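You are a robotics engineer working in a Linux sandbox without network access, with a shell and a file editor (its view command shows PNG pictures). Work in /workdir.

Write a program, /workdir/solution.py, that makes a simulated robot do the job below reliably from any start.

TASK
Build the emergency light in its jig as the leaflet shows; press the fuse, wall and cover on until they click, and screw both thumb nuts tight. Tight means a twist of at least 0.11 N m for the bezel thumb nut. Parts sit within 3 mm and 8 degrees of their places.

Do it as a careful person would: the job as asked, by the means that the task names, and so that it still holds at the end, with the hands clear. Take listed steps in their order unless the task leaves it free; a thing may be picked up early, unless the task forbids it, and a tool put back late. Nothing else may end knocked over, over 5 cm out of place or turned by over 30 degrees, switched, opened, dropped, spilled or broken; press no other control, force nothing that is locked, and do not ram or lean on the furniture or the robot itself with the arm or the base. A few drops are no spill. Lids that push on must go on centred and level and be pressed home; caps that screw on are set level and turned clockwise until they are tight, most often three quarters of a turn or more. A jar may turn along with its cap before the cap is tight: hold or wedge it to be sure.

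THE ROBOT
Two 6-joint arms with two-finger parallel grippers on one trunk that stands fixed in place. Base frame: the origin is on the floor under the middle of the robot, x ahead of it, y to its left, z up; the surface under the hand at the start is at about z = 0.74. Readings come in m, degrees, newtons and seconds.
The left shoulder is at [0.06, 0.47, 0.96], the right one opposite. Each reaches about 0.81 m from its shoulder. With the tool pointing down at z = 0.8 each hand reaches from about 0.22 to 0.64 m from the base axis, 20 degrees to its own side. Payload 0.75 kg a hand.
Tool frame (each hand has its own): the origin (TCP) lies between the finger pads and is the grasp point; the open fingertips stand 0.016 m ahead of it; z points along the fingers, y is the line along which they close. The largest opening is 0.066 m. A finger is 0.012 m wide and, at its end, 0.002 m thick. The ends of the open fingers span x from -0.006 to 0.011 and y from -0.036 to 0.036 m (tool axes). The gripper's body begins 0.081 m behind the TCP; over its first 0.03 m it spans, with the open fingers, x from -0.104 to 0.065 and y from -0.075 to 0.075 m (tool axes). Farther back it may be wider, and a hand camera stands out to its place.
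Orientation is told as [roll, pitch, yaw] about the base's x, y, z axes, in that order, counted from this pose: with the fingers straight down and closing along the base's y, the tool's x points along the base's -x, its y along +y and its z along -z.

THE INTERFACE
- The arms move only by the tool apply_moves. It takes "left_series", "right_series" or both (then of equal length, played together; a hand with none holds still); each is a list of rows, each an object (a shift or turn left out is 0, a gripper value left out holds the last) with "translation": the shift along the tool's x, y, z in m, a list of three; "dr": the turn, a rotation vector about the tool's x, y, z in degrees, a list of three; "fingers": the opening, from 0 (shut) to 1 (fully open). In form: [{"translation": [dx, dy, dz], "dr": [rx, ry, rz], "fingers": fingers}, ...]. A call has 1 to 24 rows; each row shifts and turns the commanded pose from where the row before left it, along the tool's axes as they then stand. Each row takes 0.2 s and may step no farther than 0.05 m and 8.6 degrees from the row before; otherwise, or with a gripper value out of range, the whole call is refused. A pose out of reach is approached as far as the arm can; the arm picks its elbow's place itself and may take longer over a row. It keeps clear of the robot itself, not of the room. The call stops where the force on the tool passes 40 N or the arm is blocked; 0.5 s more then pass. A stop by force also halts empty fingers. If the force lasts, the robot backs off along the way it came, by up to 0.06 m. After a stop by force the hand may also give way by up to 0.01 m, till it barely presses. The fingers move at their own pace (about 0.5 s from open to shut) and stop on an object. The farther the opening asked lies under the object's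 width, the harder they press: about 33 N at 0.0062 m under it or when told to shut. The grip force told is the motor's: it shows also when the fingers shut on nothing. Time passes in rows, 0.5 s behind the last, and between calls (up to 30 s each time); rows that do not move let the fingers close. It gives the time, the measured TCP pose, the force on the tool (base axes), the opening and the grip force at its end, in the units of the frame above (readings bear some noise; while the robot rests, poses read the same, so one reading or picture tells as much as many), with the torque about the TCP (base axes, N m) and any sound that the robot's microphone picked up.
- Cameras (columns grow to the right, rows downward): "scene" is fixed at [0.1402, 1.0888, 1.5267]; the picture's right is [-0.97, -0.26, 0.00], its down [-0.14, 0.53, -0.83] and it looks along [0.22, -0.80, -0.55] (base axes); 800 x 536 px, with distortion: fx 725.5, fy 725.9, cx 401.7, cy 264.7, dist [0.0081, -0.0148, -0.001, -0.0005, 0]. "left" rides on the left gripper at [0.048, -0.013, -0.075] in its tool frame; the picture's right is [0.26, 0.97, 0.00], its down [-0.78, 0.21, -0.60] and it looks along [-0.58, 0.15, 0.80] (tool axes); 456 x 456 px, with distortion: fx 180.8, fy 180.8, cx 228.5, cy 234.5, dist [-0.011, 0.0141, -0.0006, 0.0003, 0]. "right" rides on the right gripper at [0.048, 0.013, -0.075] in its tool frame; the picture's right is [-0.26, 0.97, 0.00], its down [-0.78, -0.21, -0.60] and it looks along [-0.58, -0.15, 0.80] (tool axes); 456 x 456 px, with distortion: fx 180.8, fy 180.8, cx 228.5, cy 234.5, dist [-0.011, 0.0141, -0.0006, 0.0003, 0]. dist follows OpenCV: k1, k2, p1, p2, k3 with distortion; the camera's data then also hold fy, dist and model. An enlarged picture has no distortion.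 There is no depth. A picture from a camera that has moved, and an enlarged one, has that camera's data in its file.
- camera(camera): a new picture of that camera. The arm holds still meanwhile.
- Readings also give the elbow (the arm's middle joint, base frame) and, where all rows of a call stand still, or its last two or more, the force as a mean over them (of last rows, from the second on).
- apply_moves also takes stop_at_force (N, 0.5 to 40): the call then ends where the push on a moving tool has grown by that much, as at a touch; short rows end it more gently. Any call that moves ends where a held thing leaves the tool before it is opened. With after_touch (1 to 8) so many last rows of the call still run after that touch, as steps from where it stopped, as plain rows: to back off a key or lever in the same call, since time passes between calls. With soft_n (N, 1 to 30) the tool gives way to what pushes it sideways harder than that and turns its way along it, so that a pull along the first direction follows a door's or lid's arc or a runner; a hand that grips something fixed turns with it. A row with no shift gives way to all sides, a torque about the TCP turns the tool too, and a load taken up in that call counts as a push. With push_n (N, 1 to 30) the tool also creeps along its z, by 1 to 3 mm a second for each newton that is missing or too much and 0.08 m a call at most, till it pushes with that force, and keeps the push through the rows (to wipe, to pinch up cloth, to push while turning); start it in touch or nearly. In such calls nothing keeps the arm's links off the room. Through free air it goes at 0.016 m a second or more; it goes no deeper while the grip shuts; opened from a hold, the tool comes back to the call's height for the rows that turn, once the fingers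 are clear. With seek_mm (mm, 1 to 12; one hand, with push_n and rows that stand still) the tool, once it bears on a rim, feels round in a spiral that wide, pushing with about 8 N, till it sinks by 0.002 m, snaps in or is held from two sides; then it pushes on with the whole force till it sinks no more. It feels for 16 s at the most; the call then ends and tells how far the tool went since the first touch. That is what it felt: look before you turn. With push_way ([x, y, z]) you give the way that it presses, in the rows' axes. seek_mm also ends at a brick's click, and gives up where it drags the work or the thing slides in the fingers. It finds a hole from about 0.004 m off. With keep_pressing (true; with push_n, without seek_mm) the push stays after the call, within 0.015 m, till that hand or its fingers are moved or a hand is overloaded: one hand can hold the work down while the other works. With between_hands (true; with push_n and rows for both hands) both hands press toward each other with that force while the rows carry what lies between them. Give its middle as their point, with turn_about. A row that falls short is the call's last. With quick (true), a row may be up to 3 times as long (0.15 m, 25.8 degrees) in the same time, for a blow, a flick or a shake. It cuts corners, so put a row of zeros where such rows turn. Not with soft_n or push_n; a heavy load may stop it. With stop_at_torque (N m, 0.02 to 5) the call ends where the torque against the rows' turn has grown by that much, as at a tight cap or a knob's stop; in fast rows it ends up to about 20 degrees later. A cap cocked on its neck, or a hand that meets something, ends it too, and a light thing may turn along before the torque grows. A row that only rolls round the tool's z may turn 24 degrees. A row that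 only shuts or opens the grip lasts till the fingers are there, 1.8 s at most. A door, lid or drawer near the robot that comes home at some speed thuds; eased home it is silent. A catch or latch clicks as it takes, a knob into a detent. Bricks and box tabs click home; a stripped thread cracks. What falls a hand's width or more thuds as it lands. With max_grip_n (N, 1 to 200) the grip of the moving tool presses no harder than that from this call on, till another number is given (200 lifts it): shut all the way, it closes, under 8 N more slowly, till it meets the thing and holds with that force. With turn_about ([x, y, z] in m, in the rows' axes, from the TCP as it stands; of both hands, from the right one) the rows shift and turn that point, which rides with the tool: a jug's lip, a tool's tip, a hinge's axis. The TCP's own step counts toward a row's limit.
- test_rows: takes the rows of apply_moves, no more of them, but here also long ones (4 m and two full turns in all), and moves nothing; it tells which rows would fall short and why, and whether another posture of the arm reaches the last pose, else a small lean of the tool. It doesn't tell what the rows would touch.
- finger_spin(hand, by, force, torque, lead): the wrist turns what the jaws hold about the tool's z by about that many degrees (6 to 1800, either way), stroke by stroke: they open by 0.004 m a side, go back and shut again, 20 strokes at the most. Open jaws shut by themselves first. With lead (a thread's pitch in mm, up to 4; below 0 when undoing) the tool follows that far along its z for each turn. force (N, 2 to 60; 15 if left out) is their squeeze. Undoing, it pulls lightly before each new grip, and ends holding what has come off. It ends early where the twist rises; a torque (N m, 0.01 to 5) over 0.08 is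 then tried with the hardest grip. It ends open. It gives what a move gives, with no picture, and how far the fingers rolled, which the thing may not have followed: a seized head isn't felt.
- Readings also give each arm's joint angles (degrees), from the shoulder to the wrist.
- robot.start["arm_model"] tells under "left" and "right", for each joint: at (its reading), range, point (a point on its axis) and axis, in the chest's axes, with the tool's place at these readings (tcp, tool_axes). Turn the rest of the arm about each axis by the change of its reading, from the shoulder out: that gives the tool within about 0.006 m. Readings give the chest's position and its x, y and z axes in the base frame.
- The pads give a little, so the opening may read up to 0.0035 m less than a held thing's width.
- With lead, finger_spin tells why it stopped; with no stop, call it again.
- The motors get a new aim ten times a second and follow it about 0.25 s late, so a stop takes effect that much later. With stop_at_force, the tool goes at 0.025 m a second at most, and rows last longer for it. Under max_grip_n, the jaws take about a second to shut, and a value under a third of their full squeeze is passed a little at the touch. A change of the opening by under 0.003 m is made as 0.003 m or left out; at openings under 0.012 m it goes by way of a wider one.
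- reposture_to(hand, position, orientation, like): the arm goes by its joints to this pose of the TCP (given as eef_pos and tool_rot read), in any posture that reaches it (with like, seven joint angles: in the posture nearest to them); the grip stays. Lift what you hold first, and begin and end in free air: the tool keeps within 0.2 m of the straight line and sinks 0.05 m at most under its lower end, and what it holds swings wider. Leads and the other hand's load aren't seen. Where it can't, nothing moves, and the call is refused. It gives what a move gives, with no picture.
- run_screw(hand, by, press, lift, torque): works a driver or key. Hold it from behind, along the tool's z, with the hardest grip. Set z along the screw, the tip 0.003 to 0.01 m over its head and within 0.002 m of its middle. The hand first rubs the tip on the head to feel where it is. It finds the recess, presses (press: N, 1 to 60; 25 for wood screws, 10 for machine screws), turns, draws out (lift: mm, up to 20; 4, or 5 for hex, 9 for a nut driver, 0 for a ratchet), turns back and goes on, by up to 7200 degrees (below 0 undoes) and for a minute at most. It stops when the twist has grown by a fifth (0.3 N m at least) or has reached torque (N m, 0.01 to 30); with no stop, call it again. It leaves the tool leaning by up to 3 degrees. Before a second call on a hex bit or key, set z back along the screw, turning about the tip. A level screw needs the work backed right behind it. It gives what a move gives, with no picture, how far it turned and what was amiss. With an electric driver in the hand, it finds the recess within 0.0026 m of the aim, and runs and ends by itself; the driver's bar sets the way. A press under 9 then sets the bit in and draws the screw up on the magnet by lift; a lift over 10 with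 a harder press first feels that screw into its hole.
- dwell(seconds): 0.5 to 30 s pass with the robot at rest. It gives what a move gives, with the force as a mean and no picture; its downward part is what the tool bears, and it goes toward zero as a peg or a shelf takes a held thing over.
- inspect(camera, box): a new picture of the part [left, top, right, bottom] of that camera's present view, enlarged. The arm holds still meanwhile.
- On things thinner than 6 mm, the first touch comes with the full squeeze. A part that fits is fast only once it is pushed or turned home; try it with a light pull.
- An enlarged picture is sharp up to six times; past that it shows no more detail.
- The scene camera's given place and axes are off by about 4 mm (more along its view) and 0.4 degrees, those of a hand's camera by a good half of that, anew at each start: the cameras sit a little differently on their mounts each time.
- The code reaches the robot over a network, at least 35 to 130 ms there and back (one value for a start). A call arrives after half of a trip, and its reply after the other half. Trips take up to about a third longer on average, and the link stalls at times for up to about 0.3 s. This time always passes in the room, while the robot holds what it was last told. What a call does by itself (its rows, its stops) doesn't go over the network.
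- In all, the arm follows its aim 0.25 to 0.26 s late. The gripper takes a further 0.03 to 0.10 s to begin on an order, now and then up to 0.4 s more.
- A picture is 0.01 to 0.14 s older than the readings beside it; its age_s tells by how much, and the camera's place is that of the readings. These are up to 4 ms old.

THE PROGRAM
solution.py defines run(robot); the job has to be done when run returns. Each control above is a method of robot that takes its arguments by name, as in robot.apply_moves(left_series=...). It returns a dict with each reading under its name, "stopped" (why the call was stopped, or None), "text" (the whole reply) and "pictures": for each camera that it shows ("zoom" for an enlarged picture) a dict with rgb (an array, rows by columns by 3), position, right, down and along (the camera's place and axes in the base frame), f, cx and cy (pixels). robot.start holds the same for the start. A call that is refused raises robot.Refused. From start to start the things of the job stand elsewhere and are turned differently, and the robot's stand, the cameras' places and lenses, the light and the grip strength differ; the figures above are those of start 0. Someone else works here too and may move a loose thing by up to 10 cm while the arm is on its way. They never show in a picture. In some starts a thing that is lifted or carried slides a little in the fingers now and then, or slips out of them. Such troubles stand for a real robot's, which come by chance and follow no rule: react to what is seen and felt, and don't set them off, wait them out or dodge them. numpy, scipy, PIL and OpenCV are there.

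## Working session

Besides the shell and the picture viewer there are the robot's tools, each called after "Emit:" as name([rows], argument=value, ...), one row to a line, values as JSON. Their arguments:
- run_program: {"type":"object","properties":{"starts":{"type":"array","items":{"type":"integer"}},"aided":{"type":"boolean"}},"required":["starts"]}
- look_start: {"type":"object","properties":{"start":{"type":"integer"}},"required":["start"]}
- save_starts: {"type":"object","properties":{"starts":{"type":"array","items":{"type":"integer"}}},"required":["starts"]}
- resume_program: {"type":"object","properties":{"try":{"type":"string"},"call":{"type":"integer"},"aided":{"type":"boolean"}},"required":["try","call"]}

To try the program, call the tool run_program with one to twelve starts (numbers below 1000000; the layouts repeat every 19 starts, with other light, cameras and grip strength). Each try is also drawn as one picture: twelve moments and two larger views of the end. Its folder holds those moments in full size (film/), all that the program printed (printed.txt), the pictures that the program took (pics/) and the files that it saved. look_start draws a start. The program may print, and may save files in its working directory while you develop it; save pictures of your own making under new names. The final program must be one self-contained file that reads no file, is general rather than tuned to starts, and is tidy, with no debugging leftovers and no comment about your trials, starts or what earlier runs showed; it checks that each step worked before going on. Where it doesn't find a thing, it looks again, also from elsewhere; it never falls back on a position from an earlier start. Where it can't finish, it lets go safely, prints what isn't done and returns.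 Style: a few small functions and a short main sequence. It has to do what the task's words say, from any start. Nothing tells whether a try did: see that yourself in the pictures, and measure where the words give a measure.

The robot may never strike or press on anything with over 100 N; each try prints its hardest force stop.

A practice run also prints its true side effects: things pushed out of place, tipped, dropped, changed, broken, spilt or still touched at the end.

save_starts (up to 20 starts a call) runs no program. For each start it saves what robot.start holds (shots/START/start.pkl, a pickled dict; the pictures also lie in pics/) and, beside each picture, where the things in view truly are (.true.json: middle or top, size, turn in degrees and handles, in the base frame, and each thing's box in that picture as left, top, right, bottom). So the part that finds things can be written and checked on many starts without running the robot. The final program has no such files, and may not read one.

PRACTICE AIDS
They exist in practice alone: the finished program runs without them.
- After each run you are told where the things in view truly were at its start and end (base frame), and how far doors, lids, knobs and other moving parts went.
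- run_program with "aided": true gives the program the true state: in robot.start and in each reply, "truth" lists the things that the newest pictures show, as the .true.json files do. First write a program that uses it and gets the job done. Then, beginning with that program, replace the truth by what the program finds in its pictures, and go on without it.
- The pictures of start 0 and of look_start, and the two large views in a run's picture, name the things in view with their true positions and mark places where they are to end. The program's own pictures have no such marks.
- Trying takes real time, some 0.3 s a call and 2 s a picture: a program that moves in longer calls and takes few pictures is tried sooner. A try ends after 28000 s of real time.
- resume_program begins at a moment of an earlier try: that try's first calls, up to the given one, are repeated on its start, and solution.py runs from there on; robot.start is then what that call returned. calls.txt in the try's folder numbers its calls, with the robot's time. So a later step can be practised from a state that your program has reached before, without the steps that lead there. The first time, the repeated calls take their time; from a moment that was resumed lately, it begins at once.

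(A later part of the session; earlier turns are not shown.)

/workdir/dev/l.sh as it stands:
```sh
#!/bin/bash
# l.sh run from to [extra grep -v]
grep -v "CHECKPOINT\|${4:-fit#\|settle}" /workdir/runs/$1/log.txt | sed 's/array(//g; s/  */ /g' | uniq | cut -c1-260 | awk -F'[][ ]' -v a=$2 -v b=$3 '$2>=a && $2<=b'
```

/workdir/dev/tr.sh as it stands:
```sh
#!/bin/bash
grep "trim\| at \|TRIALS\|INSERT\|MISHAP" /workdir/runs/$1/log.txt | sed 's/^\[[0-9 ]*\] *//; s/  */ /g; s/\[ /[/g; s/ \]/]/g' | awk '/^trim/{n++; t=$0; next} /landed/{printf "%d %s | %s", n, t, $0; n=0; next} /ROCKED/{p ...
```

```bash
cd /workdir; cat src/i_main.py
```

```text
# ---------------------------------------------------------------- the job

def move_nearer(bench, thing, move):
    pick(bench, thing, move)
    set_down(bench, move)


def at_seat(bench, thing, move):
    return norm((move.ends[1] - bench.seat(thing.name))[:3, 3]) < 15


def fetch(bench, thing):
    """Gets a part into the hand that can seat it, after the parts that it would put out of reach have been moved."""
    for lost in [t for t in bench.things.values() if t.missing]:
        find_again(bench, lost)
    for other in in_the_shade(bench, thing.name):
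        move_nearer(bench, other, plan(bench, other))
    for _ in range(3):
        move = plan(bench, thing)
        if at_seat(bench, thing, move):
            return pick(bench, thing, move)
        move_nearer(bench, thing, move)
    raise Mishap(f'the {thing.name} cannot be brought within reach')


def in_place(off, proud=0.):
    """Whether a part is near enough to its seat, if it may stand that much higher."""
    return off is not None and norm([*off[:2], max(off[2] - proud, 0)]) < 2.4 and norm(off[3:]) < 5.5


def sits_well(bench, arm, thing, afresh=False):
    """Looks whether a part sits in its place; one that clicks is pressed until it does."""
    off = look_at_seated(bench, arm, thing, afresh)
    for _ in range(3):
        if thing.name in PRESSES and not thing.clicked and in_place(off, 4):
            off = look_at_seated(bench, press_home(bench, thing), thing)
    log('RESULT', thing.name, off, thing.clicked)  #DEV
    if thing.name in PRESSES:
        return thing.clicked or (in_place(off) and off[2] < 0.5)
    return in_place(off)


def second_look(bench, thing):
    """Whether a part that has been put in sits well after all, as seen from one arm or the other."""
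    thing.missing = True
    for arm in sorted(bench.arms, key=lambda arm: arm is not thing.move.arm):
        bench.view_of(arm, thing.points().mean(0), 150)
        if sits_well(bench, arm, thing, afresh=True):
            thing.missing = False
            return True
    return False


def fit_part(bench, thing):
    """Takes a part from wherever it is, in a hand, askew in its seat or on the bench, to its seat."""
    for arm in bench.arms:
        if arm.held and not (arm.held is thing and at_seat(bench, thing, thing.move)):
            set_down(bench, arm.held.move)
    if thing.built and second_look(bench, thing):
        return
    if all(arm.held is None for arm in bench.arms):
        fetch(bench, thing)
    checkpoint('held ' + thing.name, bench)  #DEV
    insert(bench, thing.move)
    if not sits_well(bench, thing.move.arm, thing):
        raise Mishap(f'the {thing.name} does not sit in its place')


def tighten(bench, nut):
    if nut.missing or not nut.built:
        fit_part(bench, nut)
    screw_down(bench, nut)


def back_off(bench):
    """After a mishap: notes what has been dropped, frees the empty fingers and lifts the hands."""
    for arm in bench.arms:
        thing = arm.held
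        if thing and arm.gap < thing.move.grasp.width / 3:
            thing.pose, arm.held = arm.tcp @ thing.in_hand, None
            thing.built = norm((thing.pose - bench.seat(thing.name))[:2, 3]) < 15
            print(thing.lost('the {} has slipped out of the fingers'))
            log('DROPPED', thing.name, thing.pose[:3, 3])  #DEV
        with suppress(Mishap):
            if not arm.held:
                arm.release()
            if arm.tcp[2, 3] < 950:
                arm.line(raised(arm.tcp, 40), 12, touching=True)


def persist(bench, step, *things):
    """Tries a step again and again; tells whether it came off."""
    for _ in range(8):
        try:
            step(bench, *things)
            return True
        except Mishap as trouble:
            print(trouble)
            log('MISHAP', trouble)  #DEV
            back_off(bench)
    return False


def clear_away(bench):
    """Puts back what a hand still holds, and takes both hands off the work."""
    for arm in bench.arms:
        if arm.held:
            arm.held.send_back()
            set_down(bench, arm.held.move)
    for arm in bench.arms:
        bench.cross(arm, parking(arm))


def run(robot):
    bench = Bench(robot)
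    steps = [('find the jig', learn_arms), ('find the parts', take_stock)]
    steps += [(f'fit the {name}', fit_part, bench.things[name]) for name in STEPS]
    steps += [(f'tighten the {name}', tighten, bench.things[name]) for name in ('left nut', 'right nut')]
    while steps and persist(bench, *steps[0][1:]):
        checkpoint('after ' + steps[0][0], bench)  #DEV
        steps.pop(0)
    persist(bench, clear_away)
    print('Not done: ' + ', '.join(step[0] for step in steps) if steps else 'The light is built.')
```

```bash
cd /workdir; cat src/h_work.py
```

```text
# ---------------------------------------------------------------- looking at the work

FIRM_HOLD = spread([0.5, 0.25, 0.5], [0.7, 1, 0.7])
LOOSE_HOLD = spread([4.5, 0.5, 4], [2, 6, 2])
SLID_DOWN = spread([0, 0, 6], 0)


def look_at(bench, arm, thing, *doubts):
    """Looks whether a thing lies where it is thought to, give or take the doubts, and notes just where."""
    view = arm.look(thing.points(), 8 + 2 * max(doubts))
    return thing.observe(view, bench.around(thing), [LOOK_NOISE + spread([d, d, 0], [0, 0, d]) for d in doubts]) >= thing.clear


def look_at_work(bench, arm, points, afresh=False):
    """A view of the points, by which the jig with all that is built in it is put right for this arm's posture."""
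    view, jig = arm.look(points, 25 if afresh else 12), bench.things['jig']
    held = arm.held.shape.at(arm.tcp @ arm.held.in_hand) if arm.held else NOTHING
    guess = pose(*jig.pose[:2, 3], TABLE, yaw_of(jig.pose)) if afresh else jig.pose
    doubt = spread([2.5, 2.5, 1.2], [0.3, 0.3, 1]) if afresh else spread([0.7, 0.7, 0.5], [0.15, 0.15, 0.4])
    seen = fit(view, bench.work(), guess, carried(doubt, inv(guess) @ pose(*np.mean(points, 0))), held)
    record('work', view, bench.work(), guess, seen, held)  #DEV
    if seen.match > 0.3:
        bench.move_work(seen.pose)
    return view, seen.match > 0.3 and seen.points > 100


def look_at_held(bench, arm, view):
    """Corrects where the part sits in the fingers, be it where it was or slid a little."""
    thing = arm.held
    thing.pose, frame = arm.tcp @ thing.in_hand, inv(thing.in_hand) @ PINCH
    covs = carried(FIRM_HOLD, frame), carried(FIRM_HOLD, frame) + SLID_DOWN, carried(LOOSE_HOLD, frame)
    fits = [fit(view, thing.shape, thing.pose, cov, bench.around(thing)) for cov in covs]
    seen = fits[likeliest(fits)]
    record('held ' + thing.name, view, thing.shape, thing.pose, seen, bench.around(thing))  #DEV
    log('   held', [round(float(f.match), 2) for f in fits])  #DEV
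    if seen.match > 0.7 * thing.clear:
        thing.pose, thing.in_hand = seen.pose, inv(arm.tcp) @ seen.pose


def look_at_seated(bench, arm, thing, afresh=False):
    """Notes how a part sits that has just been let go; gives its shift and turn from the seat, or None if it is not seen."""
    thing.built = False
    view, _ = look_at_work(bench, arm, np.r_[thing.points(), moved(bench.seat(thing.name), thing.corners)], afresh)
    seat, others = bench.seat(thing.name), bench.around(thing)
    turn = pose(yaw=round(yaw_of(inv(seat) @ thing.pose) / thing.kind.period) * thing.kind.period)
    fits = [fit(view, thing.shape, seat, spread([0.4, 0.4, 0.5], 0.7), others),
            fit(view, thing.shape, raised(seat, 3), spread([0.5, 0.5, 4], 1.5), others),
            fit(view, thing.shape, thing.pose @ inv(turn), spread(2.5, 3), others)]
    seen, thing.built = fits[likeliest(fits)], True
    record('seated ' + thing.name, view, thing.shape, seat, seen, others)  #DEV
    log('   seated', [(round(float(f.match), 2), untwist(inv(seat) @ f.pose)) for f in fits])  #DEV
    log('   truth', truth_of(thing), truth_of(bench.things['chassis']))  #DEV
    if seen.match > thing.clear:
        off = untwist(inv(seat) @ seen.pose)
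        thing.pose, thing.cov, thing.missing = seat if norm(off) < 1 else seen.pose, spread(0.5, 0.7), False
        return off


# ---------------------------------------------------------------- picking up and putting down

def reach_for(bench, thing, move):
    """Brings the open fingers down on both sides of a part."""
    arm, grasp, tip = move.arm, move.grasp, PINCH[:3, 3]
    thing.pose = move.ends[0]
    depth = thing.corners[:, 2].max() - (grasp.tool @ PINCH)[2, 3]

    def hold(height=0.):
        return raised(thing.pose @ grasp.tool, height)

    bench.travel(arm, hold(depth + 40), 66)
    if not look_at(bench, arm, thing, 3, 9):
        thing.blanks.append(thing.pose)
        raise thing.lost('the {} is not where it was')
    relief, openings = bench.relief(thing), [min(opening_for(grasp) + more, 66) for more in (10, 5, 0)]
    if norm(gap_between(move.ends[0], thing.pose)) > 10 and np.isinf(strain(arm, hold(), openings[-1], 20, relief)):
        raise Mishap(f'the {thing.name} has been moved')
    opening = max(openings, key=lambda gap: min(relief.margin(moved(hold(), hand_points(gap)[0])), 4))
    for attempt in range(3):
        arm.line(hold(min(depth, 20) + 8), opening=opening, touching=attempt > 0)
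        if not look_at(bench, arm, thing, attempt) and look_at(bench, arm, thing, 6):
            continue
        arm.settle(hold(min(depth, 20) + 6), tip, 1.2, 4)
        arm.line(hold(0.5), 10)
        log('   down', opening, gap_between(hold() @ PINCH, arm.tcp @ PINCH))  #DEV
        if (arm.tcp - hold())[2, 3] < 5:
            arm.settle(hold(), tip, 0.9, 1.2, tries=3)
            look_at(bench, arm, thing, 0)
            return
    raise thing.lost('the fingers do not get down beside the {}')


def pick(bench, thing, move):
    arm, grasp = move.arm, move.grasp
    reach_for(bench, thing, move)
    slip = untwist(inv(arm.tcp @ PINCH) @ thing.pose @ grasp.tool @ PINCH)
    arm.clamp()
    log('  gripped', thing.name, 'gap %.1f' % arm.gap, 'width', grasp.width, 'slip', slip, arm.reply[arm.side + '_grip_force'])  #DEV
    if not -4.5 < arm.gap - grasp.width < 2.5:
        raise thing.lost('the fingers missed the {}')
    thing.in_hand = PINCH @ twist(slip * [1, 0, 1, 0, 1, 0]) @ inv(grasp.tool @ PINCH)
    arm.held, thing.move, thing.built, thing.blanks = thing, move._replace(ends=(thing.pose, move.ends[1])), False, []


def let_go(arm, built=False):
    thing = arm.held
    arm.press(0, PINCH[:3, 3])
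    thing.pose, thing.built, arm.held = arm.tcp @ thing.in_hand, built, None
    arm.release(opening_for(thing.move.grasp))
    arm.line(raised(arm.tcp, 35), 12, touching=True)


def set_down(bench, move):
    arm, thing, place = move.arm, move.arm.held, move.ends[1]
    bench.travel(arm, raised(place, 25) @ inv(thing.in_hand))
    look_at_held(bench, arm, arm.look(moved(arm.tcp @ thing.in_hand, thing.corners)))
    arm.line(raised(place, 9) @ inv(thing.in_hand))
    arm.settle(raised(place, 8) @ inv(thing.in_hand), thing.in_hand[:3, 3], 2, 5, 80)
    arm.line(raised(place, -6) @ inv(thing.in_hand), 4)
    let_go(arm)
    thing.lies_at(thing.pose)
    if not look_at(bench, arm, thing, 1, 6):
        raise thing.lost('the {} did not stay where it was put')


def insert(bench, move):
    """Brings the held part down into its seat; where it lands on a rim, it is rocked, and then lifted and aimed anew."""
    arm, thing = move.arm, move.arm.held
    step, size = STEPS[thing.name], max(thing.corners[:, 0].max(), 20)
    turn = pose(yaw=yaw_of(inv(bench.seat(thing.name)) @ move.ends[1]))
    entered = step.entry - (1.3 if thing.name in PRESSES else 2.5)

    def goal(height):
        return raised(bench.seat(thing.name) @ turn, height) @ inv(thing.in_hand)

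    def height():
        log('    at', gap_between(bench.seat(thing.name) @ turn, arm.tcp @ thing.in_hand), arm.reply[arm.side + '_ft_force'])  #DEV
        return (arm.tcp @ thing.in_hand - bench.seat(thing.name))[2, 3]

    def look(afresh=False):
        mouth = moved(raised(bench.seat(thing.name), step.entry), thing.corners * [1, 1, 0])
        view, seen = look_at_work(bench, arm, np.r_[moved(arm.tcp @ thing.in_hand, thing.corners), mouth], afresh)
        look_at_held(bench, arm, view)
        return seen

    bench.travel(arm, goal(step.drop + 22))
    if not look(afresh=True):
        bench.travel(arm, pose(-75) @ goal(step.drop + 40))
        if not look(afresh=True) and work_has_moved(bench, next(other for other in bench.arms if other is not arm)):
            thing.send_back()
            raise Mishap('the jig has been moved')
        bench.travel(arm, goal(step.drop + 22))
    if step.drop > step.entry + 5:
        arm.line(goal(step.drop + 6))
        arm.settle(goal(step.drop + 5), thing.in_hand[:3, 3], 1.2, 4, size)
    inward, clicks = pose(*0.7 * unit((arm.chain.shoulder - arm.tcp[:3, 3])[:2])), arm.clicks
    for attempt in range(6):
        arm.line(goal(step.entry + 7), 10, touching=attempt > 0)
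        look()
        arm.settle(goal(step.entry + 4), thing.in_hand[:3, 3], 1.1, 3, size, 1)
        arm.wiggle(inward @ goal(step.entry - 6), 8, 1.3 + 0.15 * attempt)
        if entered < height() < step.entry + 3:
            log('    ROCK')  #DEV
            arm.rock(goal(height()), thing.in_hand[:3, 3])
        if height() < entered and norm((arm.tcp @ thing.in_hand - bench.seat(thing.name))[:2, 3]) < 5:
            break
    else:
        if not thing.nested:
            thing.send_back()
        raise Mishap(f'the {thing.name} does not go in')
    with suppress(Mishap):
        if height() > 1:
            arm.wiggle(goal(-4), step.entry - 1, 0.5, 1 + (step.entry > 12), touching=True)
        if height() > 2 and thing.name not in PRESSES:
            log('    ROCK2')  #DEV
            arm.rock(goal(height()), thing.in_hand[:3, 3])
        for force in (5, 8):
            if height() > 1.5 and 'nut' not in thing.name:
                arm.press(force, PINCH[:3, 3])
        if thing.name == 'fuse' and arm.clicks == clicks:
            arm.press_to_click(PINCH[:3, 3])
    log('  INSERT', thing.name, height(), 'attempt', attempt)  #DEV
    let_go(arm, built=True)
    thing.clicked = arm.clicks > clicks


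def press_home(bench, thing):
    """Presses on the middle of a part, harder and harder, until it clicks."""
    move = extended(all_moves(bench, thing, PRESSES[thing.name]), thing, thing.pose, 20, bench.relief(thing), True)[0]
    if move.arm is None:
        raise Mishap(f'no arm can press the {thing.name}')
    arm, tip, spot, gap = move.arm, PINCH[:3, 3], inv(thing.pose) @ move.ends[0] @ move.grasp.tool, move.grasp.width
    bench.travel(arm, raised(thing.pose @ spot, 25), gap)
    look_at_work(bench, arm, thing.points(), afresh=True)
    arm.line(raised(thing.pose @ spot, 10))
    arm.settle(raised(thing.pose @ spot, 9), tip, 1.2, 3)
    arm.line(raised(thing.pose @ spot, 0 if gap else -4), 4)
    clicks = arm.clicks
    if gap:
        arm.clamp(outward=True)
        log('    spread', arm.gap, gap_between(thing.pose @ spot @ PINCH, arm.tcp @ PINCH))  #DEV
    arm.press_to_click(tip)
    thing.clicked |= arm.clicks > clicks
    arm.press(0, tip)
    arm.release()
    arm.line(raised(arm.tcp, 30), 12, touching=True)
    return arm


def screw_down(bench, nut):
    """Turns a nut in strokes about its stud, until it is down and the twist has grown by more than makes it tight."""
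    move = plan_strokes(bench, nut)
    arm, first, sweep = move.arm, yaw_of(move.ends[0]), yaw_of(inv(move.ends[1]) @ move.ends[0])
    yaws, lead = np.linspace(first, first - sweep, 1 + int(sweep / 7.5)), np.zeros(3)

    def hold(yaw, height=0.):
        return pose(*(nut.pose[:3, 3] + lead + (0, 0, height)), yaw) @ move.grasp.tool

    def height():
        view, _ = look_at_work(bench, arm, nut.points())
        nut.observe(view, bench.around(nut), [spread(0.6, 0.15)])
        return (nut.pose - bench.seat(nut.name))[2, 3]

    nut.lies_at(nut.pose)
    reach_for(bench, nut, move)
    now = height()
    down = max(now, 0) - THREAD / 2
    for stroke in range(int(9 * 360 / sweep)):
        miss = gap_between(hold(first) @ PINCH, arm.tcp @ PINCH)[:3] + lead
        if stroke:
            arm.clamp()
            if arm.gap < move.grasp.width - 6:
                raise nut.lost('the {} is not on its stud')
        arm.trace([hold(yaw, -1.5) for yaw in yaws[1:]], touching=True)
        nut.twists.append(arm.reply[arm.side + '_moment'][2])
        force = arm.reply[arm.side + '_grip_force'], arm.gap  #DEV
        arm.release(opening_for(move.grasp))
        lead -= 0.5 * miss
        arm.trace([hold(yaw) for yaw in yaws[-2::-1]], touching=True)
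        if stroke % 2:
            now = height()
        log('  stroke', stroke, 'twist', nut.twists[-1], 'left %.1f' % (now + THREAD), 'miss', miss, force)  #DEV
        if now < down and min(nut.twists[-3:]) > np.median(nut.twists[:9]) + TIGHT:
            return arm.line(raised(arm.tcp, 35), 12, touching=True)
    raise Mishap(f'the {nut.name} does not get tight')
```

```bash
cd /workdir; cat src/e_arm.py; cat src/c_parts.py
```

```text
class Mishap(Exception):
    """Something did not go as planned."""


def camera_pose(picture):
    axes = Rotation.from_matrix(np.c_[picture['right'], picture['down'], picture['along']]).as_matrix()
    return pose(*np.multiply(picture['position'], 1000), rot=axes)


def eased(count):
    pace = np.r_[0.5, np.ones(max(count - 3, 0)), 0.5, 0.15]
    return np.cumsum(pace) / pace.sum()


CAMERA_PLACE = {'left': (47.7, -12.7, -74.9), 'right': (47.7, 12.7, -74.9)}
JERK = np.array([0.04, 0.08, 0.3, 0.2, 0.18, 0.2])
STIFFNESS = np.array([100, 300, 300, 90, 115, 9])
SOME_JOINTS = list(np.ndindex(*[2] * 6))[1:]


class Arm:
    """One arm: where its hand truly is, and moves that allow for the friction in its joints."""

    def __init__(self, robot, side):
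        self.robot, self.side, self.lens = robot, side, robot.start['pictures'][side]
        self.chain = Chain(robot.start['arm_model'][side], robot.start['chest position'])
        self.offsets, self.sightings, self.finger_fits = np.zeros(6), [], []
        self.held, self.opening, self.clicks = None, 66, 0
        self.note(robot.start)
        read, camera = self.chain.forward(self.q)[0], camera_pose(self.lens)
        self.mount = self.told_mount = pose(*CAMERA_PLACE[side], rot=(inv(read) @ camera)[:3, :3])
        self.told_shift = (camera - read @ self.mount)[:3, 3]
        self.lose_aim()

    def note(self, reply):
        turn = Rotation.from_euler('xyz', reply[self.side + '_tool_rot'], degrees=True).as_matrix() @ DOWN
        read = pose(*np.multiply(reply[self.side + '_eef_pos'], 1000), rot=turn)
        self.q = self.chain.inverse(read, np.array(reply[self.side + '_joint angles'])[self.chain.used])
        self.gap, self.reply = 1000 * reply[self.side + '_finger_gap'], reply
        self.listen(reply)

    def listen(self, reply):
        self.clicks += any(sound in str(reply.get('heard')) for sound in ('snap', 'click'))

    @property
    def tcp(self):
        return self.chain.forward(self.q + self.offsets)[0]

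    @property
    def rest(self):
        """The true joint angles that the arm would come to if it touched nothing."""
        return self.aim - self.sag - self.slack + self.offsets

    def lose_aim(self):
        """After a stop, the commanded pose is known only roughly."""
        self.aim, self.sag, self.slack, self.adrift = self.q.copy(), np.zeros(6), np.zeros(6), True

    def regain_aim(self):
        """Commands the present pose outright; for free air."""
        if self.adrift:
            T = self.chain.forward(self.q)[0]
            turn = Rotation.from_matrix(T[:3, :3] @ DOWN).as_euler('xyz', degrees=True)
            self.aim, self.slack, self.adrift = self.q.copy(), np.zeros(6), False
            with suppress(self.robot.Refused):
                self.note(self.robot.reposture_to(hand=self.side, position=(T[:3, 3] / 1000).tolist(),
                                                  orientation=turn.tolist(), like=list(self.reply[self.side + '_joint angles'])))

    def play(self):
        """How far each joint's aim runs ahead before the joint follows; the shoulder's grows with its load."""
        reach = norm((moved(self.tcp, [0, 0, -WRIST / 2]) - self.chain.shoulder)[:2])
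        return np.array([0.12, reach / 590, 0.21, 0.17, 0.23, 0.18])

    def send(self, rows):
        try:
            self.note(self.robot.apply_moves(**{self.side + '_series': rows}))
            trouble = self.reply['stopped'] or ('out of reach' in self.reply['text'] and 'out of reach')
        except self.robot.Refused as refusal:
            trouble = refusal
        if trouble:
            self.lose_aim()
            raise Mishap(f'the {self.side} arm stopped: {trouble}')

    def command(self, aims, opening=None):
        """Sends the motors' aims, one to a row."""
        path = [self.aim]
        for aim in aims:
            step = untwist(inv(self.chain.forward(path[-1])[0]) @ self.chain.forward(aim)[0])
            path += list(np.linspace(path[-1], aim, 2 + int(max(norm(step[:3]) / 48, norm(step[3:]) / 8.3)))[1:])
        poses, self.aim = [self.chain.forward(q)[0] for q in path], path[-1]
        steps = [untwist(inv(A) @ B) for A, B in zip(poses, poses[1:])]
        rows = [{'translation': (v[:3] / 1000).tolist(), 'dr': v[3:].tolist()} for v in steps]
        if opening is not None:
            rows[0]['fingers'], self.opening = opening / 66, opening
        for first in range(0, len(rows), 24):
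            self.send(rows[first:first + 24])

    def follow(self, path, opening=None, touching=False):
        """Runs through the given true joint angles. Unless it is touching something, the arm shows how much it sags."""
        if not touching:
            self.sag = self.aim - self.q - self.slack
        play, last, aims = self.play(), self.rest, []
        for q in path:
            moving = abs(q - last) > 0.02
            self.slack, last = np.where(moving, play * np.sign(q - last), self.slack), np.where(moving, q, last)
            aims.append(last - self.offsets + self.sag + self.slack)
        self.command(aims, opening)

    def trace(self, poses, opening=None, touching=False):
        path = [self.q + self.offsets]
        for T in poses:
            path.append(self.chain.inverse(self.chain.within_reach(T), path[-1]))
        self.follow(path[1:], opening, touching)

    def line(self, goal, pace=22., opening=None, touching=False):
        """Moves the tool straight, by pace millimetres a row."""
        start = self.chain.forward(self.rest)[0] if touching else self.tcp
        way = gap_between(start, goal)
        rows = 2 + int(np.ceil(max(norm(way[:3]) / pace, norm(way[3:]) / 5)))
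        self.trace([pose(*(start[:3, 3] + t * way[:3]), rot=twist(t * way)[:3, :3] @ start[:3, :3]) for t in eased(rows)],
                   opening, touching)

    def wiggle(self, goal, drop, radius, turns=2, touching=False):
        """Comes down to the goal in small circles, so that a part finds its lead-in and does not wedge."""
        t = np.arange(1, 8 * turns + 1) / (8 * turns)
        around = radius * np.minimum(1, 4 - 4 * t) * np.exp(2j * np.pi * turns * t)
        heights = drop * np.maximum(0, 1 - 1.5 * t)
        self.trace([pose(c.real, c.imag, z) @ goal for c, z in zip(around, heights)], touching=touching)

    def push(self, forces, tip, origin=None):
        """Pushes with the point tip (tool axes), a force (base axes) to a row, by the give of each joint from the origin on."""
        q = self.q if origin is None else self.chain.inverse(origin, self.q + self.offsets) - self.offsets
        torques = np.degrees(np.array(forces) @ self.motions(tip)[1][:3]) / 1000
        slacks = self.play() * np.clip(torques / 0.3, -1, 1)
        self.slack = slacks[-1]
        self.command(q + self.sag + slacks + np.degrees(torques / STIFFNESS))

    def press(self, force, tip):
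        self.push([(0, 0, -force)] * 3, tip)

    def rock(self, origin, tip, force=3.5, radial=3.2, across=2.6):
        """Presses down with a sideways force that goes round and grows, so that a part finds its lead-in and slides down it."""
        around = np.r_[0, np.linspace(0.3, 1, 19), 0.5, 0, 0] * np.exp(1j * np.arange(23) * np.pi / 4)
        forces = np.c_[radial * around.real, across * around.imag, np.full(23, -force)]
        self.push(moved(pose(yaw=self.chain.bearing(origin[:3, 3])), forces), tip, origin)

    def press_to_click(self, tip):
        clicks = self.clicks
        with suppress(Mishap):
            for force in (8, 13, 18, 22, 25, 28, 28):
                if self.clicks == clicks:
                    self.press(force, tip)
                    log('    press', force, self.tcp[:3, 3], self.reply[self.side + '_ft_force'], self.gap)  #DEV

    def swing(self, goal, opening=None):
        """Moves each joint evenly to its angle for the goal."""
        ends = np.array([self.q + self.offsets, self.chain.posture(goal)])
        poses = [self.chain.forward(q)[0] for q in np.linspace(*ends, 11)]
        steps = np.array([gap_between(A, B) for A, B in zip(poses, poses[1:])])
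        rows = 10 * max(norm(steps[:, :3], axis=1).max() / 45, norm(steps[:, 3:], axis=1).max() / 7.8)
        legs = 1 + int(rows / 21)
        stops = np.linspace(*ends, legs + 1)
        for a, b in zip(stops, stops[1:]):
            self.follow([a + t * (b - a) for t in eased(3 + int(rows / legs))], opening)

    def motions(self, tip):
        """The pose of the point tip (tool axes), and its shift and turn (base axes) for a degree of each joint."""
        T, J = self.chain.forward(self.q + self.offsets)
        return T @ pose(*tip), np.r_[T[:3, :3] @ (J[:3] + np.radians(np.cross(J[3:].T, tip)).T), T[:3, :3] @ J[3:]]

    def settle(self, goal, tip, within, height=2.5, size=30., tries=2):
        """Brings the point tip (tool axes) to its place. Joints slip by jerks, so as few as will do are moved."""
        for k in range(tries + 1):
            here, J = self.motions(tip)
            W = np.diag([1, 1, within / height] + [np.radians(size)] * 3)
            miss, J = W @ gap_between(here, goal @ pose(*tip)), W @ J
            log('   settle', miss, gap_between(here, goal @ pose(*tip))[2:])  #DEV
            if k == tries or (norm(miss[:2]) < within and norm(miss[2:]) < 1.3 * within):
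                return
            steps = [np.linalg.lstsq(J * used, miss, rcond=None)[0] for used in SOME_JOINTS]
            step = min(steps, key=lambda step: norm(np.r_[J @ step - miss, norm(J, axis=0) * JERK * (abs(step) > 1e-6)]))
            self.follow([self.q + self.offsets + step * t for t in (0.8, 1)])

    def clamp(self, outward=False):
        self.send([{'fingers': float(outward)}])

    def release(self, opening=None):
        """Sets the fingers to the opening, or to the one that they had before they were clamped."""
        self.opening = self.opening if opening is None else opening
        self.send([{'fingers': self.opening / 66}])

    def zoom(self, box):
        reply = self.robot.inspect(camera=self.side, box=[int(v) for v in box])
        picture = reply['pictures']['zoom']
        self.listen(reply)
        self.q = self.chain.inverse(pose(*-self.told_shift) @ camera_pose(picture) @ inv(self.told_mount), self.q)
        return View(picture, self.tcp @ self.mount, finger_shape(self.gap).at(inv(self.mount)))

    def look(self, points, margin=8.):
        """An enlarged view of the points and the margin around them."""
        P = moved(inv(self.tcp @ self.mount), points)
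        depth = np.maximum(P[:, 2:], 30)
        uv = P[:, :2] / depth * self.lens['f'] + (self.lens['cx'], self.lens['cy'])
        low, high = (uv - margin * self.lens['f'] / depth).min(0), (uv + margin * self.lens['f'] / depth).max(0)
        size = np.clip((high - low).max(), 76, 260)
        corner = np.clip((low + high - size) / 2, 0, 455 - size)
        return self.zoom(np.r_[corner, corner + size])

    def viewpoint(self, point, distance, turn=0., lean=0.):
        """A tool pose from which the camera has the point in the clear part of its view."""
        bearing = self.chain.bearing(point)
        for tip in range(0, 70, 2):
            R = pose(yaw=bearing) @ twist([0, 0, 0, 0, -tip, 0]) @ tool(0, 0, 0, turn, lean)
            T = pose(*(point - moved(R, self.told_mount[:3, 3] + (0, 0, distance)))) @ R
            if self.chain.stretch(T) < REACH - 20:
                break
        return T


# ---------------------------------------------------------------- the parts (origin in the middle of the foot)

FACING_FRONT = twist([0, 0, 0, 90, 0, 0])


def body(grown=0.):
    return rect(138 + 2 * grown, 77 + 2 * grown, 30 + grown, 19.8 + grown)


def pocket(w, d, z0, z1, x=0., y=0., wall=2., lead=1.):
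    """A socket with a lead-in; round where d is None."""
    ring = (lambda g: disc(w + 2 * g)) if d is None else (lambda g: rect(w + 2 * g, d + 2 * g))
    return loft([(ring(wall), z0), (ring(wall), z1), (ring(lead), z1), (ring(0), z1 - lead), (ring(0), z0)], x, y)


def nest(w, d, h):
    return tube(disc(w + 2.4), disc(w), 0, h) if d is None else tube(rect(w + 2.4, d + 2.4), rect(w, d), 0, h)


def both_ends(make, x):
    return make(-x) + make(x)


def jig_shape():
    rim = loft([(body(5.8), 12), (body(5.8), 17.3), (body(1.8), 17.3), (body(0.4), 15.9), (body(0.4), 12)])
    return block(rect(174, 110.6, 7.5), 1.7, 12) + rim + block(rect(70, 8.7), 12, 12.1, 0, -50.7)


def chassis_shape():
    lip = loft([(body(-3.9), 6), (body(-3.9), 9.3), (body(-5.1), 10.5), (body(-5.4), 10.5), (body(-5.4), 6)])
    tower = tube(rect(40.4, 36, 17.99, 0), rect(34, 29.6, 14.79, 0), 6, 30, -28.15)
    return (block(body(), 0, 6) + lip + tower
            + pocket(14.7, 8.7, 6, 16.1, -22.9, 25.5) + pocket(14.7, 8.7, 6, 16.1, -22.9, -25.5)
            + pocket(28.6, 28.6, 6, 15.1, 11.05, 14.05) + pocket(34.7, 6.6, 6, 14, 12.05, -18.95)
            + pocket(16.65, None, 6, 15.1, 48.1, 14.05) + pocket(13.6, 11.6, 6, 15, 50.1, -14.95))


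def wall_shape():
    def path(g):
        o, w, d = body(g), 69 + g, 38.5 + g
        notch = np.array([-14.01, -14, 14, 14.01])
        return np.vstack([o[:30], np.c_[28 + notch, [-d] * 4], o[30:], np.c_[[w] * 4, notch]])
    top = np.full(48, 55.5)
    top[[31, 32, 45, 46]] = 21.7
    return loft([(path(0), 0), (path(0), top), (path(-3.4), top), (path(-3.4), 0)])


def cover_shape():
    post = [(11.5, 6), (11.5, 66.6), (4.8, 66.6), (4.8, 81), (0, 81)]
    faint = block(body(-3.9), 0, 4.4) + tube(rect(90, 50.2), rect(84.7, 44.7), 6, 19.6) + block(rect(85, 45), 6, 15.8)
    return block(body(), 4.4, 6) + faint.hiding_only() + both_ends(lambda x: lathe(post, x), 56)


def contact_shape():
    hook = block(rect(8, 2), 14, 26, 0, -14).hiding_only()
    return block(rect(13.7, 7.8), 0, 38) + block(rect(8, 9), 25.6, 26, 0, -8.5) + hook


def relay_shape():
    pins = [(-8, 0, 0.8, 6.3), (0, 0, 0.8, 6.3), (8.5, 0, 6.3, 0.8), (0, 8.4, 6.3, 0.8), (0, -8.4, 6.3, 0.8)]
    return sum((block(rect(w, d), 25, 37, x, y).hiding_only() for x, y, w, d in pins), block(rect(27.9, 27.2), 0, 24.8))


def board_shape():
    can = [(5.6, 0.3), (5.6, 6.2), (0, 6.2)]
    return (block(rect(34, 5.9), 0, 8) + block(rect(34, 1.6), 8, 26, 0, 0.5) + block(rect(10.5, 5.5), 12.2, 22.3, -8.4, -3)
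            + (lathe(can, 4, 20.9) + lathe(can, 11.5, 20.9)).at(FACING_FRONT))


def panel_shape(z, face, back):
    insert = lathe([(face, 3.7), (face, 5.9), (0, 5.9)], 0, z) + lathe([(0, -12.1), (back, -12.1), (back, -3.7)], 0, z)
    return (block(rect(27.4, 3.1), 0, 34) + block(rect(33.9, 1.6), 0, 29, 0, 2.9) + block(rect(33.9, 1.6), 0, 29, 0, -2.9)
            + insert.at(FACING_FRONT))


def sink_shape():
    return block(rect(84, 44), 0, 16) + both_ends(lambda x: pocket(24.7, None, 16, 20, x, wall=1.05), 20.5)


def lens_shape():
    """Clear: it hides nothing, and its bosses show through."""
    solid = block(rect(84, 43.7), 5, 13.4) + both_ends(lambda x: lathe([(32, 0), (0, 0)], x), 20.5)
    return Shape(solid.tris[:0], solid.edges, solid.normals)


def bezel_shape():
    def ear(x):
        return block(rect(19, 19.8), 8.2, 11.8, np.sign(x) * 55.5) + lathe([(6.2, 11.81), (0, 11.81)], x)
    return loft([(rect(91.8, 51.8), 0), (rect(91.8, 51.8), 12), (rect(76, 36), 12), (rect(76, 36), 8)]) + both_ends(ear, 56)


def leaflet_shape():
    return loft([(None, 0)] + [(rect(420, 1), z) for z in range(0, 298, 9)]).at(pose(z=8) @ twist([0, 0, 0, -32, 0, 0]))


# A hold: where the fingertips are, the turn of the closing line from the part's y, the width between the fingers,
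# and how much worse it is than the best.
Hold = namedtuple('Hold', 'x y z turn width cost', defaults=[0])
Kind = namedtuple('Kind', 'shape period holds')
ROUND = 15
FAINT = ('chassis', 'wall', 'cover', 'lens')
KINDS = {
    'jig': Kind(jig_shape(), 360, []),
    'leaflet': Kind(leaflet_shape(), 360, []),
    'chassis': Kind(chassis_shape(), 360, [Hold(-17, 0, 18.5, 0, 36), Hold(-28.15, 0, 17.5, 90, 40.4)]),
    'contact': Kind(contact_shape(), 360, [Hold(0, 0, 27, 90, 13.7), Hold(0, 0, 28.5, 0, 7.8)]),
    'board': Kind(board_shape(), 360, [Hold(-7, -2.2, 14, 0, 7.1)]),
    'relay': Kind(relay_shape(), 360, [Hold(0, 0, 12, 0, 27.2), Hold(0, 0, 12, 90, 27.9)]),
    'fuse': Kind(block(rect(12.8, 10.7), 0, 22.3) + block(rect(12.8, 10.7), 22.3, 23.8), 180,
                 [Hold(0, 0, 13, 0, 10.7), Hold(0, 0, 13, 90, 12.8)]),
    'capacitor': Kind(lathe([(0, 0), (16, 0), (16, 25.2), (14.4, 26), (12.1, 26), (12.1, 26.05), (0, 26.05)]), ROUND,
                      [Hold(0, 0, 13, 0, 16)]),
    'wall': Kind(wall_shape(), 360, [Hold(0, -36.8, 38, 0, 3.4), Hold(0, 36.8, 38, 0, 3.4), Hold(-67.3, 0, 38, 90, 3.4, 8)]),
    'switch': Kind(panel_shape(17.4, 22.7, 18.1), 360, [Hold(0, 0, 30.2, 0, 3.1)]),
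    'socket': Kind(panel_shape(15.2, 14.1, 9.3), 360, [Hold(0, 0, 24.5, 0, 7.4)]),
    'cover': Kind(cover_shape(), 360, [Hold(x, 0, 8, 0, 50.2, abs(x) / 18) for x in (0, -18, 18)]
                  + [Hold(x, 0, 35, turn, 11.5, 14) for x in (-56, 56) for turn in (45, 90, 135)]),
    'sink': Kind(sink_shape(), 180, [Hold(x, 0, 6.5, 0, 44, abs(x) / 12) for x in (0, -12, 12)]),
    'led': Kind(lathe([(0, 0), (24, 0), (24, 14), (23, 14.5), (15.7, 14.5), (15.7, 16), (0, 16)]), ROUND,
                [Hold(0, 0, 6.5, 0, 24)]),
    'cup': Kind(lathe([(35.2, 0), (37.1, 13.7), (39.1, 24), (35.5, 24), (30.6, 14), (29.7, 0)]), ROUND,
                [Hold(0, 0, 10, 0, 38)]),
    'lens': Kind(lens_shape(), 180, [Hold(x, 0, 5, 0, 43.7, abs(x) / 24) for x in (0, -12, 12, -24, 24)]),
    'bezel': Kind(bezel_shape(), 180, [Hold(x, 0, 2.5, 0, 51.8, abs(x) / 24) for x in (0, -12, 12, -24, 24)]
                  + [Hold(x, 0, 3, 90, 27, 14) for x in (-51.5, 51.5)]),
    'nut': Kind(lathe([(0, 0), (8.9, 0), (8.9, 8.1), (17.8, 8.1), (17.8, 18.9), (15.6, 20), (5.6, 20), (5.6, 8)]), ROUND,
                [Hold(0, 0, 8, 0, 17.8)]),
}

# The tray of small parts: the place of each, and the nest that keeps it upright.
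KIT = {
    'black contact': (-84.4, -66, nest(16.4, 10.4, 8)), 'relay': (-27, -66, NOTHING),
    'capacitor': (30.3, -66, nest(18.4, None, 5)), 'fuse': (82.4, -66, nest(15.4, 13.4, 5)),
    'red contact': (-84.4, 0.3, nest(16.4, 10.4, 8)), 'board': (-26.6, -0.3, nest(36.4, 7.2, 7)),
    'right nut': (34.3, 0, NOTHING), 'left nut': (84.4, 0, NOTHING),
    'switch': (-63.5, 72, nest(36.4, 9.6, 5)), 'socket': (8, 72, nest(36.4, 9.6, 5)),
}
KINDS['nests'] = Kind(sum((shape.at(pose(x, y)) for x, y, shape in KIT.values()), NOTHING), 360, [])

# The leaflet's steps: what each part goes on, its seat there, the depth that it slides in, and the height from
# which it has to come straight down.
Step = namedtuple('Step', 'base seat entry drop')
STEPS = {
    'chassis': Step('jig', pose(0, 0, 12), 5.3, 5),
    'black contact': Step('chassis', pose(-22.9, -25.5, 6, 180), 10.1, 24),
    'red contact': Step('chassis', pose(-22.9, 25.5, 6), 10.1, 24),
    'board': Step('chassis', pose(12.05, -18.95, 6), 8, 24),
    'relay': Step('chassis', pose(11.05, 14.05, 6), 9.1, 24),
    'fuse': Step('chassis', pose(50.1, -14.95, 6), 9, 10),
    'capacitor': Step('chassis', pose(48.1, 14.05, 6), 9.1, 10),
    'wall': Step('chassis', pose(0, 0, 6), 4.5, 38),
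    'socket': Step('wall', pose(67.3, 0, 21.7, 90), 33.8, 34),
    'switch': Step('wall', pose(28, -36.8, 21.7), 33.8, 34),
    'cover': Step('wall', pose(0, 0, 51.5), 4, 5),
    'sink': Step('cover', pose(0, 0, 15.8), 3.8, 10),
    'left led': Step('sink', pose(-20.5, 0, 16), 4, 10),
    'right led': Step('sink', pose(20.5, 0, 16), 4, 16),
    'left cup': Step('sink', pose(-20.5, 0, 16), 14.5, 16),
    'right cup': Step('sink', pose(20.5, 0, 16), 14.5, 24),
    'lens': Step('cover', pose(0, 0, 52.3), 5, 28),
    'bezel': Step('cover', pose(0, 0, 58.4), 16.4, 17),
    'left nut': Step('cover', pose(-56, 0, 74.9), 8.1, 9),
    'right nut': Step('cover', pose(56, 0, 74.9), 8.1, 9),
}
THREAD, TIGHT = 4.7, 0.12

# Where the fingertips press on the parts that click; inside the wall they spread to bear on both its long sides.
PRESSES = {
    'fuse': [Hold(0, 0, 23.8, turn, 0) for turn in (0, 45, 90, 135)],
    'wall': [Hold(0, 0, 46, 0, 42)],
    'cover': [Hold(0, 0, 15.8, turn, 0) for turn in (0, 45, 90, 135)],
}
```

```bash
cd /workdir; for s in 39 41 42 45 46 47 49 50 52 54 55; do echo "== $s"; grep -n "RESULT cover\|RESULT wall\|RESULT fuse\|snap\|MISHAP" runs/043_start$s/log.txt | sed 's/array(//g; s/  */ /g' | cut -c1-200; done
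```

```text
== 39
301:[236 373] TEXT apply_moves ['heard: snap'] 'snap'
309:[240 377] RESULT fuse [ 0.2 0.05 -0.08 -0.47 0.44 -0.5 ] True
380:[295 471] TEXT apply_moves ['heard: snap'] 'snap'
386:[299 476] RESULT wall [ 0.18 0.13 -0.31 -0.09 0.16 0.52] True
491:[382 619] TEXT apply_moves ['heard: snap'] 'snap'
497:[386 623] RESULT cover [ 0.3 0.22 0.87 0.33 -0.16 -0.45] True
790:[591 980] MISHAP the left nut does not sit in its place
== 41
295:[239 379] TEXT apply_moves ['heard: snap'] 'snap'
303:[243 383] RESULT fuse [-0.1 -0.22 -0. 0.49 -0.13 0.18] True
377:[302 487] TEXT apply_moves ['heard: snap'] 'snap'
383:[306 491] RESULT wall [ 0.35 0.01 0.15 -0.3 -0.26 0.2 ] True
496:[392 643] TEXT apply_moves ['heard: snap'] 'snap'
502:[396 647] RESULT cover [ 0.07 0.06 -0.95 0.56 -0.08 0.03] True
== 42
240:[198 292] MISHAP the fingers missed the relay
308:[253 371] TEXT apply_moves ['heard: snap'] 'snap'
316:[257 375] RESULT fuse [-0.21 -0.04 0.08 0.16 -0.42 0.21] True
410:[350 518] TEXT apply_moves ['heard: snap'] 'snap'
416:[354 522] RESULT wall [-0.19 -0.04 0.06 -0.47 0.25 -0.15] True
530:[440 668] TEXT apply_moves ['heard: snap'] 'snap'
536:[444 672] RESULT cover [-0.16 0.06 0.04 -0.3 0.39 -0.53] True
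727:[579 897] MISHAP the right arm stopped: stopped in row 5 (right hand): the held thing left the tool; the commanded pose is now the measured one
== 45
299:[239 377] TEXT apply_moves ['heard: snap'] 'snap'
306:[243 381] RESULT fuse [-0.18 0.09 0.58 0.25 -0.27 0.25] True
396:[334 531] TEXT apply_moves ['heard: snap'] 'snap'
402:[338 536] RESULT wall [-0.11 0.03 0.27 -0.13 0.1 -0.11] True
511:[417 673] TEXT apply_moves ['heard: snap'] 'snap'
516:[418 673] RESULT cover [-0.12 -0.39 1.08 -0.32 0.38 -0.94] True
523:[432 701] MISHAP the left arm stopped: stopped in row 4 (left hand): the force on the tool passed its limit at 40 N (the readings are from after the stop); the commanded pose is now the measured o
531:[452 732] MISHAP the left arm stopped: stopped in row 4 (left hand): the force on the tool passed its limit at 41 N (the readings are from after the stop); the commanded pose is now the measured o
538:[471 764] MISHAP the left arm stopped: stopped in row 4 (left hand): the force on the tool passed its limit at 40 N (the readings are from after the stop); the commanded pose is now the measured o
551:[496 800] MISHAP the fingers do not get down beside the sink
576:[530 846] MISHAP the fingers do not get down beside the sink
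597:[561 891] MISHAP the left arm stopped: stopped in row 4 (left hand): the force on the tool passed its limit at 40 N (the readings are from after the stop); the commanded pose is now the measured o
609:[585 928] MISHAP the fingers do not get down beside the sink
631:[617 972] MISHAP the fingers do not get down beside the sink
== 46
296:[258 403] TEXT apply_moves ['heard: snap'] 'snap'
304:[262 407] RESULT fuse [ 0.2 0.09 -0.05 -0.86 0.36 -0.45] True
393:[348 542] TEXT apply_moves ['heard: snap'] 'snap'
399:[352 546] RESULT wall [ 0.24 -0.08 0.08 -0.41 -0.06 0.1 ] True
513:[446 708] TEXT apply_moves ['heard: snap'] 'snap'
519:[450 712] RESULT cover [-0.22 0.4 -0.39 -0.2 -0.18 0.22] True
535:[464 735] MISHAP the left arm stopped: stopped in row 4 (left hand): the held thing left the tool; the commanded pose is now the measured one
793:[650 1033] MISHAP the right arm stopped: stopped in row 5 (right hand): the held thing left the tool; the commanded pose is now the measured one
== 47
295:[229 365] TEXT apply_moves ['heard: snap'] 'snap'
303:[233 369] RESULT fuse [-0.15 -0.09 0.22 0.32 -0.28 -0.03] True
391:[319 510] TEXT apply_moves ['heard: snap'] 'snap'
397:[323 514] RESULT wall [ 0.1 -0.04 0.4 0.01 0.13 0.51] True
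501:[405 669] TEXT apply_moves ['heard: snap'] 'snap'
507:[409 672] RESULT cover [-0.04 0.87 -0.62 -0.3 0.41 -0.41] True
== 49
299:[237 363] TEXT apply_moves ['heard: snap'] 'snap'
307:[241 367] RESULT fuse [-0.02 -0.17 0.06 0.43 -0.2 0.32] True
381:[302 473] TEXT apply_moves ['heard: snap'] 'snap'
387:[306 477] RESULT wall [-0.16 -0. 0.32 -0.03 0.16 0.02] True
503:[396 631] TEXT apply_moves ['heard: snap'] 'snap'
509:[400 634] RESULT cover [-0.14 0.43 0.06 -0.6 0.24 -0.69] True
835:[620 1022] MISHAP the left nut does not sit in its place
875:[647 1062] MISHAP the right nut does not sit in its place
== 50
287:[230 355] TEXT apply_moves ['heard: snap'] 'snap'
295:[234 359] RESULT fuse [-0.2 -0.09 0.05 0.3 -0.23 0.1 ] True
364:[288 453] TEXT apply_moves ['heard: snap'] 'snap'
370:[292 457] RESULT wall [-0.21 -0.05 0.09 0.13 0.22 0.22] True
471:[371 599] TEXT apply_moves ['heard: snap'] 'snap'
476:[372 599] RESULT cover [ 0.91 -0.09 1.55 0.17 0.63 -0.19] True
== 52
289:[234 362] TEXT apply_moves ['heard: snap'] 'snap'
297:[238 366] RESULT fuse [-0.04 -0.11 0.06 0.39 0.15 0.17] True
373:[297 461] TEXT apply_moves ['heard: snap'] 'snap'
379:[301 466] RESULT wall [ 0.31 -0.06 -0.03 -0.03 0.17 -0.01] True
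481:[375 592] TEXT apply_moves ['heard: snap'] 'snap'
486:[376 592] RESULT cover [-0.47 -0.61 1.11 -0.06 -0.36 0.38] True
== 54
110:[113 168] MISHAP the left arm stopped: stopped in row 5 (left hand): the held thing left the tool; the commanded pose is now the measured one
122:[133 201] MISHAP the chassis is not where it was
369:[315 493] TEXT apply_moves ['heard: snap'] 'snap'
377:[319 496] RESULT fuse [ 0.04 -0.05 0. 0.14 0.01 0.05] True
453:[378 597] TEXT apply_moves ['heard: snap'] 'snap'
459:[382 601] RESULT wall [-0.2 -0.01 0.31 -0.14 0.2 0.28] True
570:[478 765] TEXT apply_moves ['heard: snap'] 'snap'
576:[482 768] RESULT cover [ 0.26 0.3 -0.47 -0.39 0.4 -0.36] True
590:[494 788] MISHAP the right arm stopped: stopped in row 5 (right hand): the held thing left the tool; the commanded pose is now the measured one
== 55
305:[239 360] TEXT apply_moves ['heard: snap'] 'snap'
313:[243 364] RESULT fuse [ 0.32 -0.04 -0.08 -0.06 0.31 0.37] True
389:[302 458] TEXT apply_moves ['heard: snap'] 'snap'
395:[306 462] RESULT wall [ 0.15 0.04 -0.08 -0.1 0.2 0.49] True
514:[397 626] TEXT apply_moves ['heard: snap'] 'snap'
520:[401 630] RESULT cover [ 0.67 -0.01 0.04 0.8 0.47 0.43] True
850:[626 1007] MISHAP the right nut does not sit in its place
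```

```bash
cd /workdir; dev/l.sh 043_start50 340 374; echo; dev/l.sh 043_start52 355 378; echo; dev/l.sh 043_start45 398 420
```

```text
[346 550] down 66 [ 1.01 1.04 0.64 -0.08 0.06 0.35]
[349 553] gripped cover gap 51.5 width 50.2 slip [-0.76 0.21 -0.64 -0.13 -0.63 -0.13] 33.6
[353 559] held [0.66, 0.66, 0.67]
[355 561] held [0.64, 0.64, 0.64]
[362 579] held [0.65, 0.65, 0.65]
[364 584] at [ 0.13 -0.99 2.83 -0.13 -0.52 -0.18] [5.0, -4.5, -3.2]
[364 584] ROCK
[364 584] at [ 0.13 -0.99 2.83 -0.13 -0.52 -0.18] [5.0, -4.5, -3.2]
[365 590] at [-0.58 0.37 2.09 0.29 -0.06 -0.24] [0.8, -0.7, 5.0]
[366 592] at [ 0.13 -1.29 2.71 -0.12 -0.33 -0.24] [6.3, -6.3, -1.1]
[367 593] at [ 0.27 -0.39 2.1 0.16 -0.42 0.08] [0.9, -0.8, 7.5]
[368 594] at [ 0.05 0.08 2.01 0.36 -0.33 0.15] [0.7, -0.2, 11.3]
[368 594] INSERT cover 2.008578590293496 attempt 0
[371 599] TEXT apply_moves ['heard: snap'] 'snap'
[372 599] seated [(0.49, [ 0.91, -0.09, 1.55, 0.17, 0.63, -0.19])), (0.5, [ 0.86, -0.12, 1.92, 0.18, 0.55, -0.18])), (0.49, [ 0.95, -0.1 , 1.84, 0.19, 0.53, -0.19]))]
[372 599] truth None ([424., -30., 767.]), 'yaw', -90.0, 'tilt', 0, [0.752, 0.782])
[372 599] RESULT cover [ 0.91 -0.09 1.55 0.17 0.63 -0.19] True
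[372 599] PLAN sink left cost 2.5 direct 2.5 lean 20 grasp [0. 0. 8.21] 0 to [427.38 -35.11 826.16] -91 stretch [368, 576] room [[8, 8], [4, 8]]

[355 563] down 66 [ 1.76 0.53 1.99 -0.08 -0.2 0.28]
[358 566] gripped cover gap 51.5 width 50.2 slip [ 0.08 -0.18 -0.8 -0.43 0.12 0.09] 33.1
[362 572] held [0.64, 0.64, 0.65]
[364 574] held [0.65, 0.65, 0.65]
[367 578] held [0.63, 0.63, 0.64]
[369 584] at [ 0.03 0.33 1.99 -0.08 -0.43 -0.24] [2.0, -2.6, -1.7]
[370 586] at [ 0.19 0.18 1.94 -0.19 -0.33 -0.26] [4.0, -3.8, -0.2]
[371 587] at [-0.18 0.31 1.71 -0.09 -0.23 -0.29] [-5.6, 6.8, 7.0]
[372 588] at [-0.11 0.57 1.45 0.02 -0.43 -0.34] [1.1, -0.9, 12.5]
[372 588] INSERT cover 1.4510554728822171 attempt 0
[375 592] TEXT apply_moves ['heard: snap'] 'snap'
[376 592] seated [(0.52, [-0.47, -0.61, 1.11, -0.06, -0.36, 0.38])), (0.53, [-0.67, -0.68, 1.87, -0.23, 0.35, 0.36])), (0.53, [-0.69, -0.71, 1.89, -0.24, 0.35, 0.34]))]
[376 592] truth None ([424., 20., 767.]), 'yaw', -90.0, 'tilt', 0, [0.752, 0.782])
[376 592] RESULT cover [-0.47 -0.61 1.11 -0.06 -0.36 0.38] True
[376 592] PLAN sink left cost 1.2 direct 1.2 lean 10 grasp [0. 0. 7.37] 180 to [424.47 20.65 826.06] 91 stretch [431, 558] room [[8, 8], [4, 8]]

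[400 642] held [0.71, 0.68, 0.72]
[403 645] held [0.7, 0.71, 0.74]
[406 649] held [0.7, 0.7, 0.71]
[408 655] at [ 2.76 0.56 4.34 -0.4 -0.84 0.38] [-0.6, -0.2, -4.5]
[408 655] ROCK
[408 655] at [ 2.76 0.56 4.34 -0.4 -0.84 0.38] [-0.6, -0.2, -4.5]
[409 660] at [ 1.94 0.01 4.76 0.01 -0.52 0.18] [-1.2, 1.0, 3.5]
[411 661] held [0.72, 0.71, 0.72]
[413 667] at [-0.27 0. 1.75 -0.32 0.13 0.41] [-8.4, 8.7, -2.6]
[414 669] at [ 0.05 -0.28 1.44 -0.52 0.14 0.11] [7.3, -5.1, 4.1]
[414 669] INSERT cover 1.4433656432122461 attempt 1
[417 673] TEXT apply_moves ['heard: snap'] 'snap'
[418 673] seated [(0.64, [-0.12, -0.39, 1.08, -0.32, 0.38, -0.94])), (0.65, [-0.14, -0.42, 1.53, -0.29, 0.17, -0.93])), (0.65, [-0.16, -0.45, 1.56, -0.28, 0.16, -0.94]))]
[418 673] truth None ([474., -30., 767.]), 'yaw', -90.0, 'tilt', 0, [0.752, 0.782])
[418 673] RESULT cover [-0.12 -0.39 1.08 -0.32 0.38 -0.94] True
```

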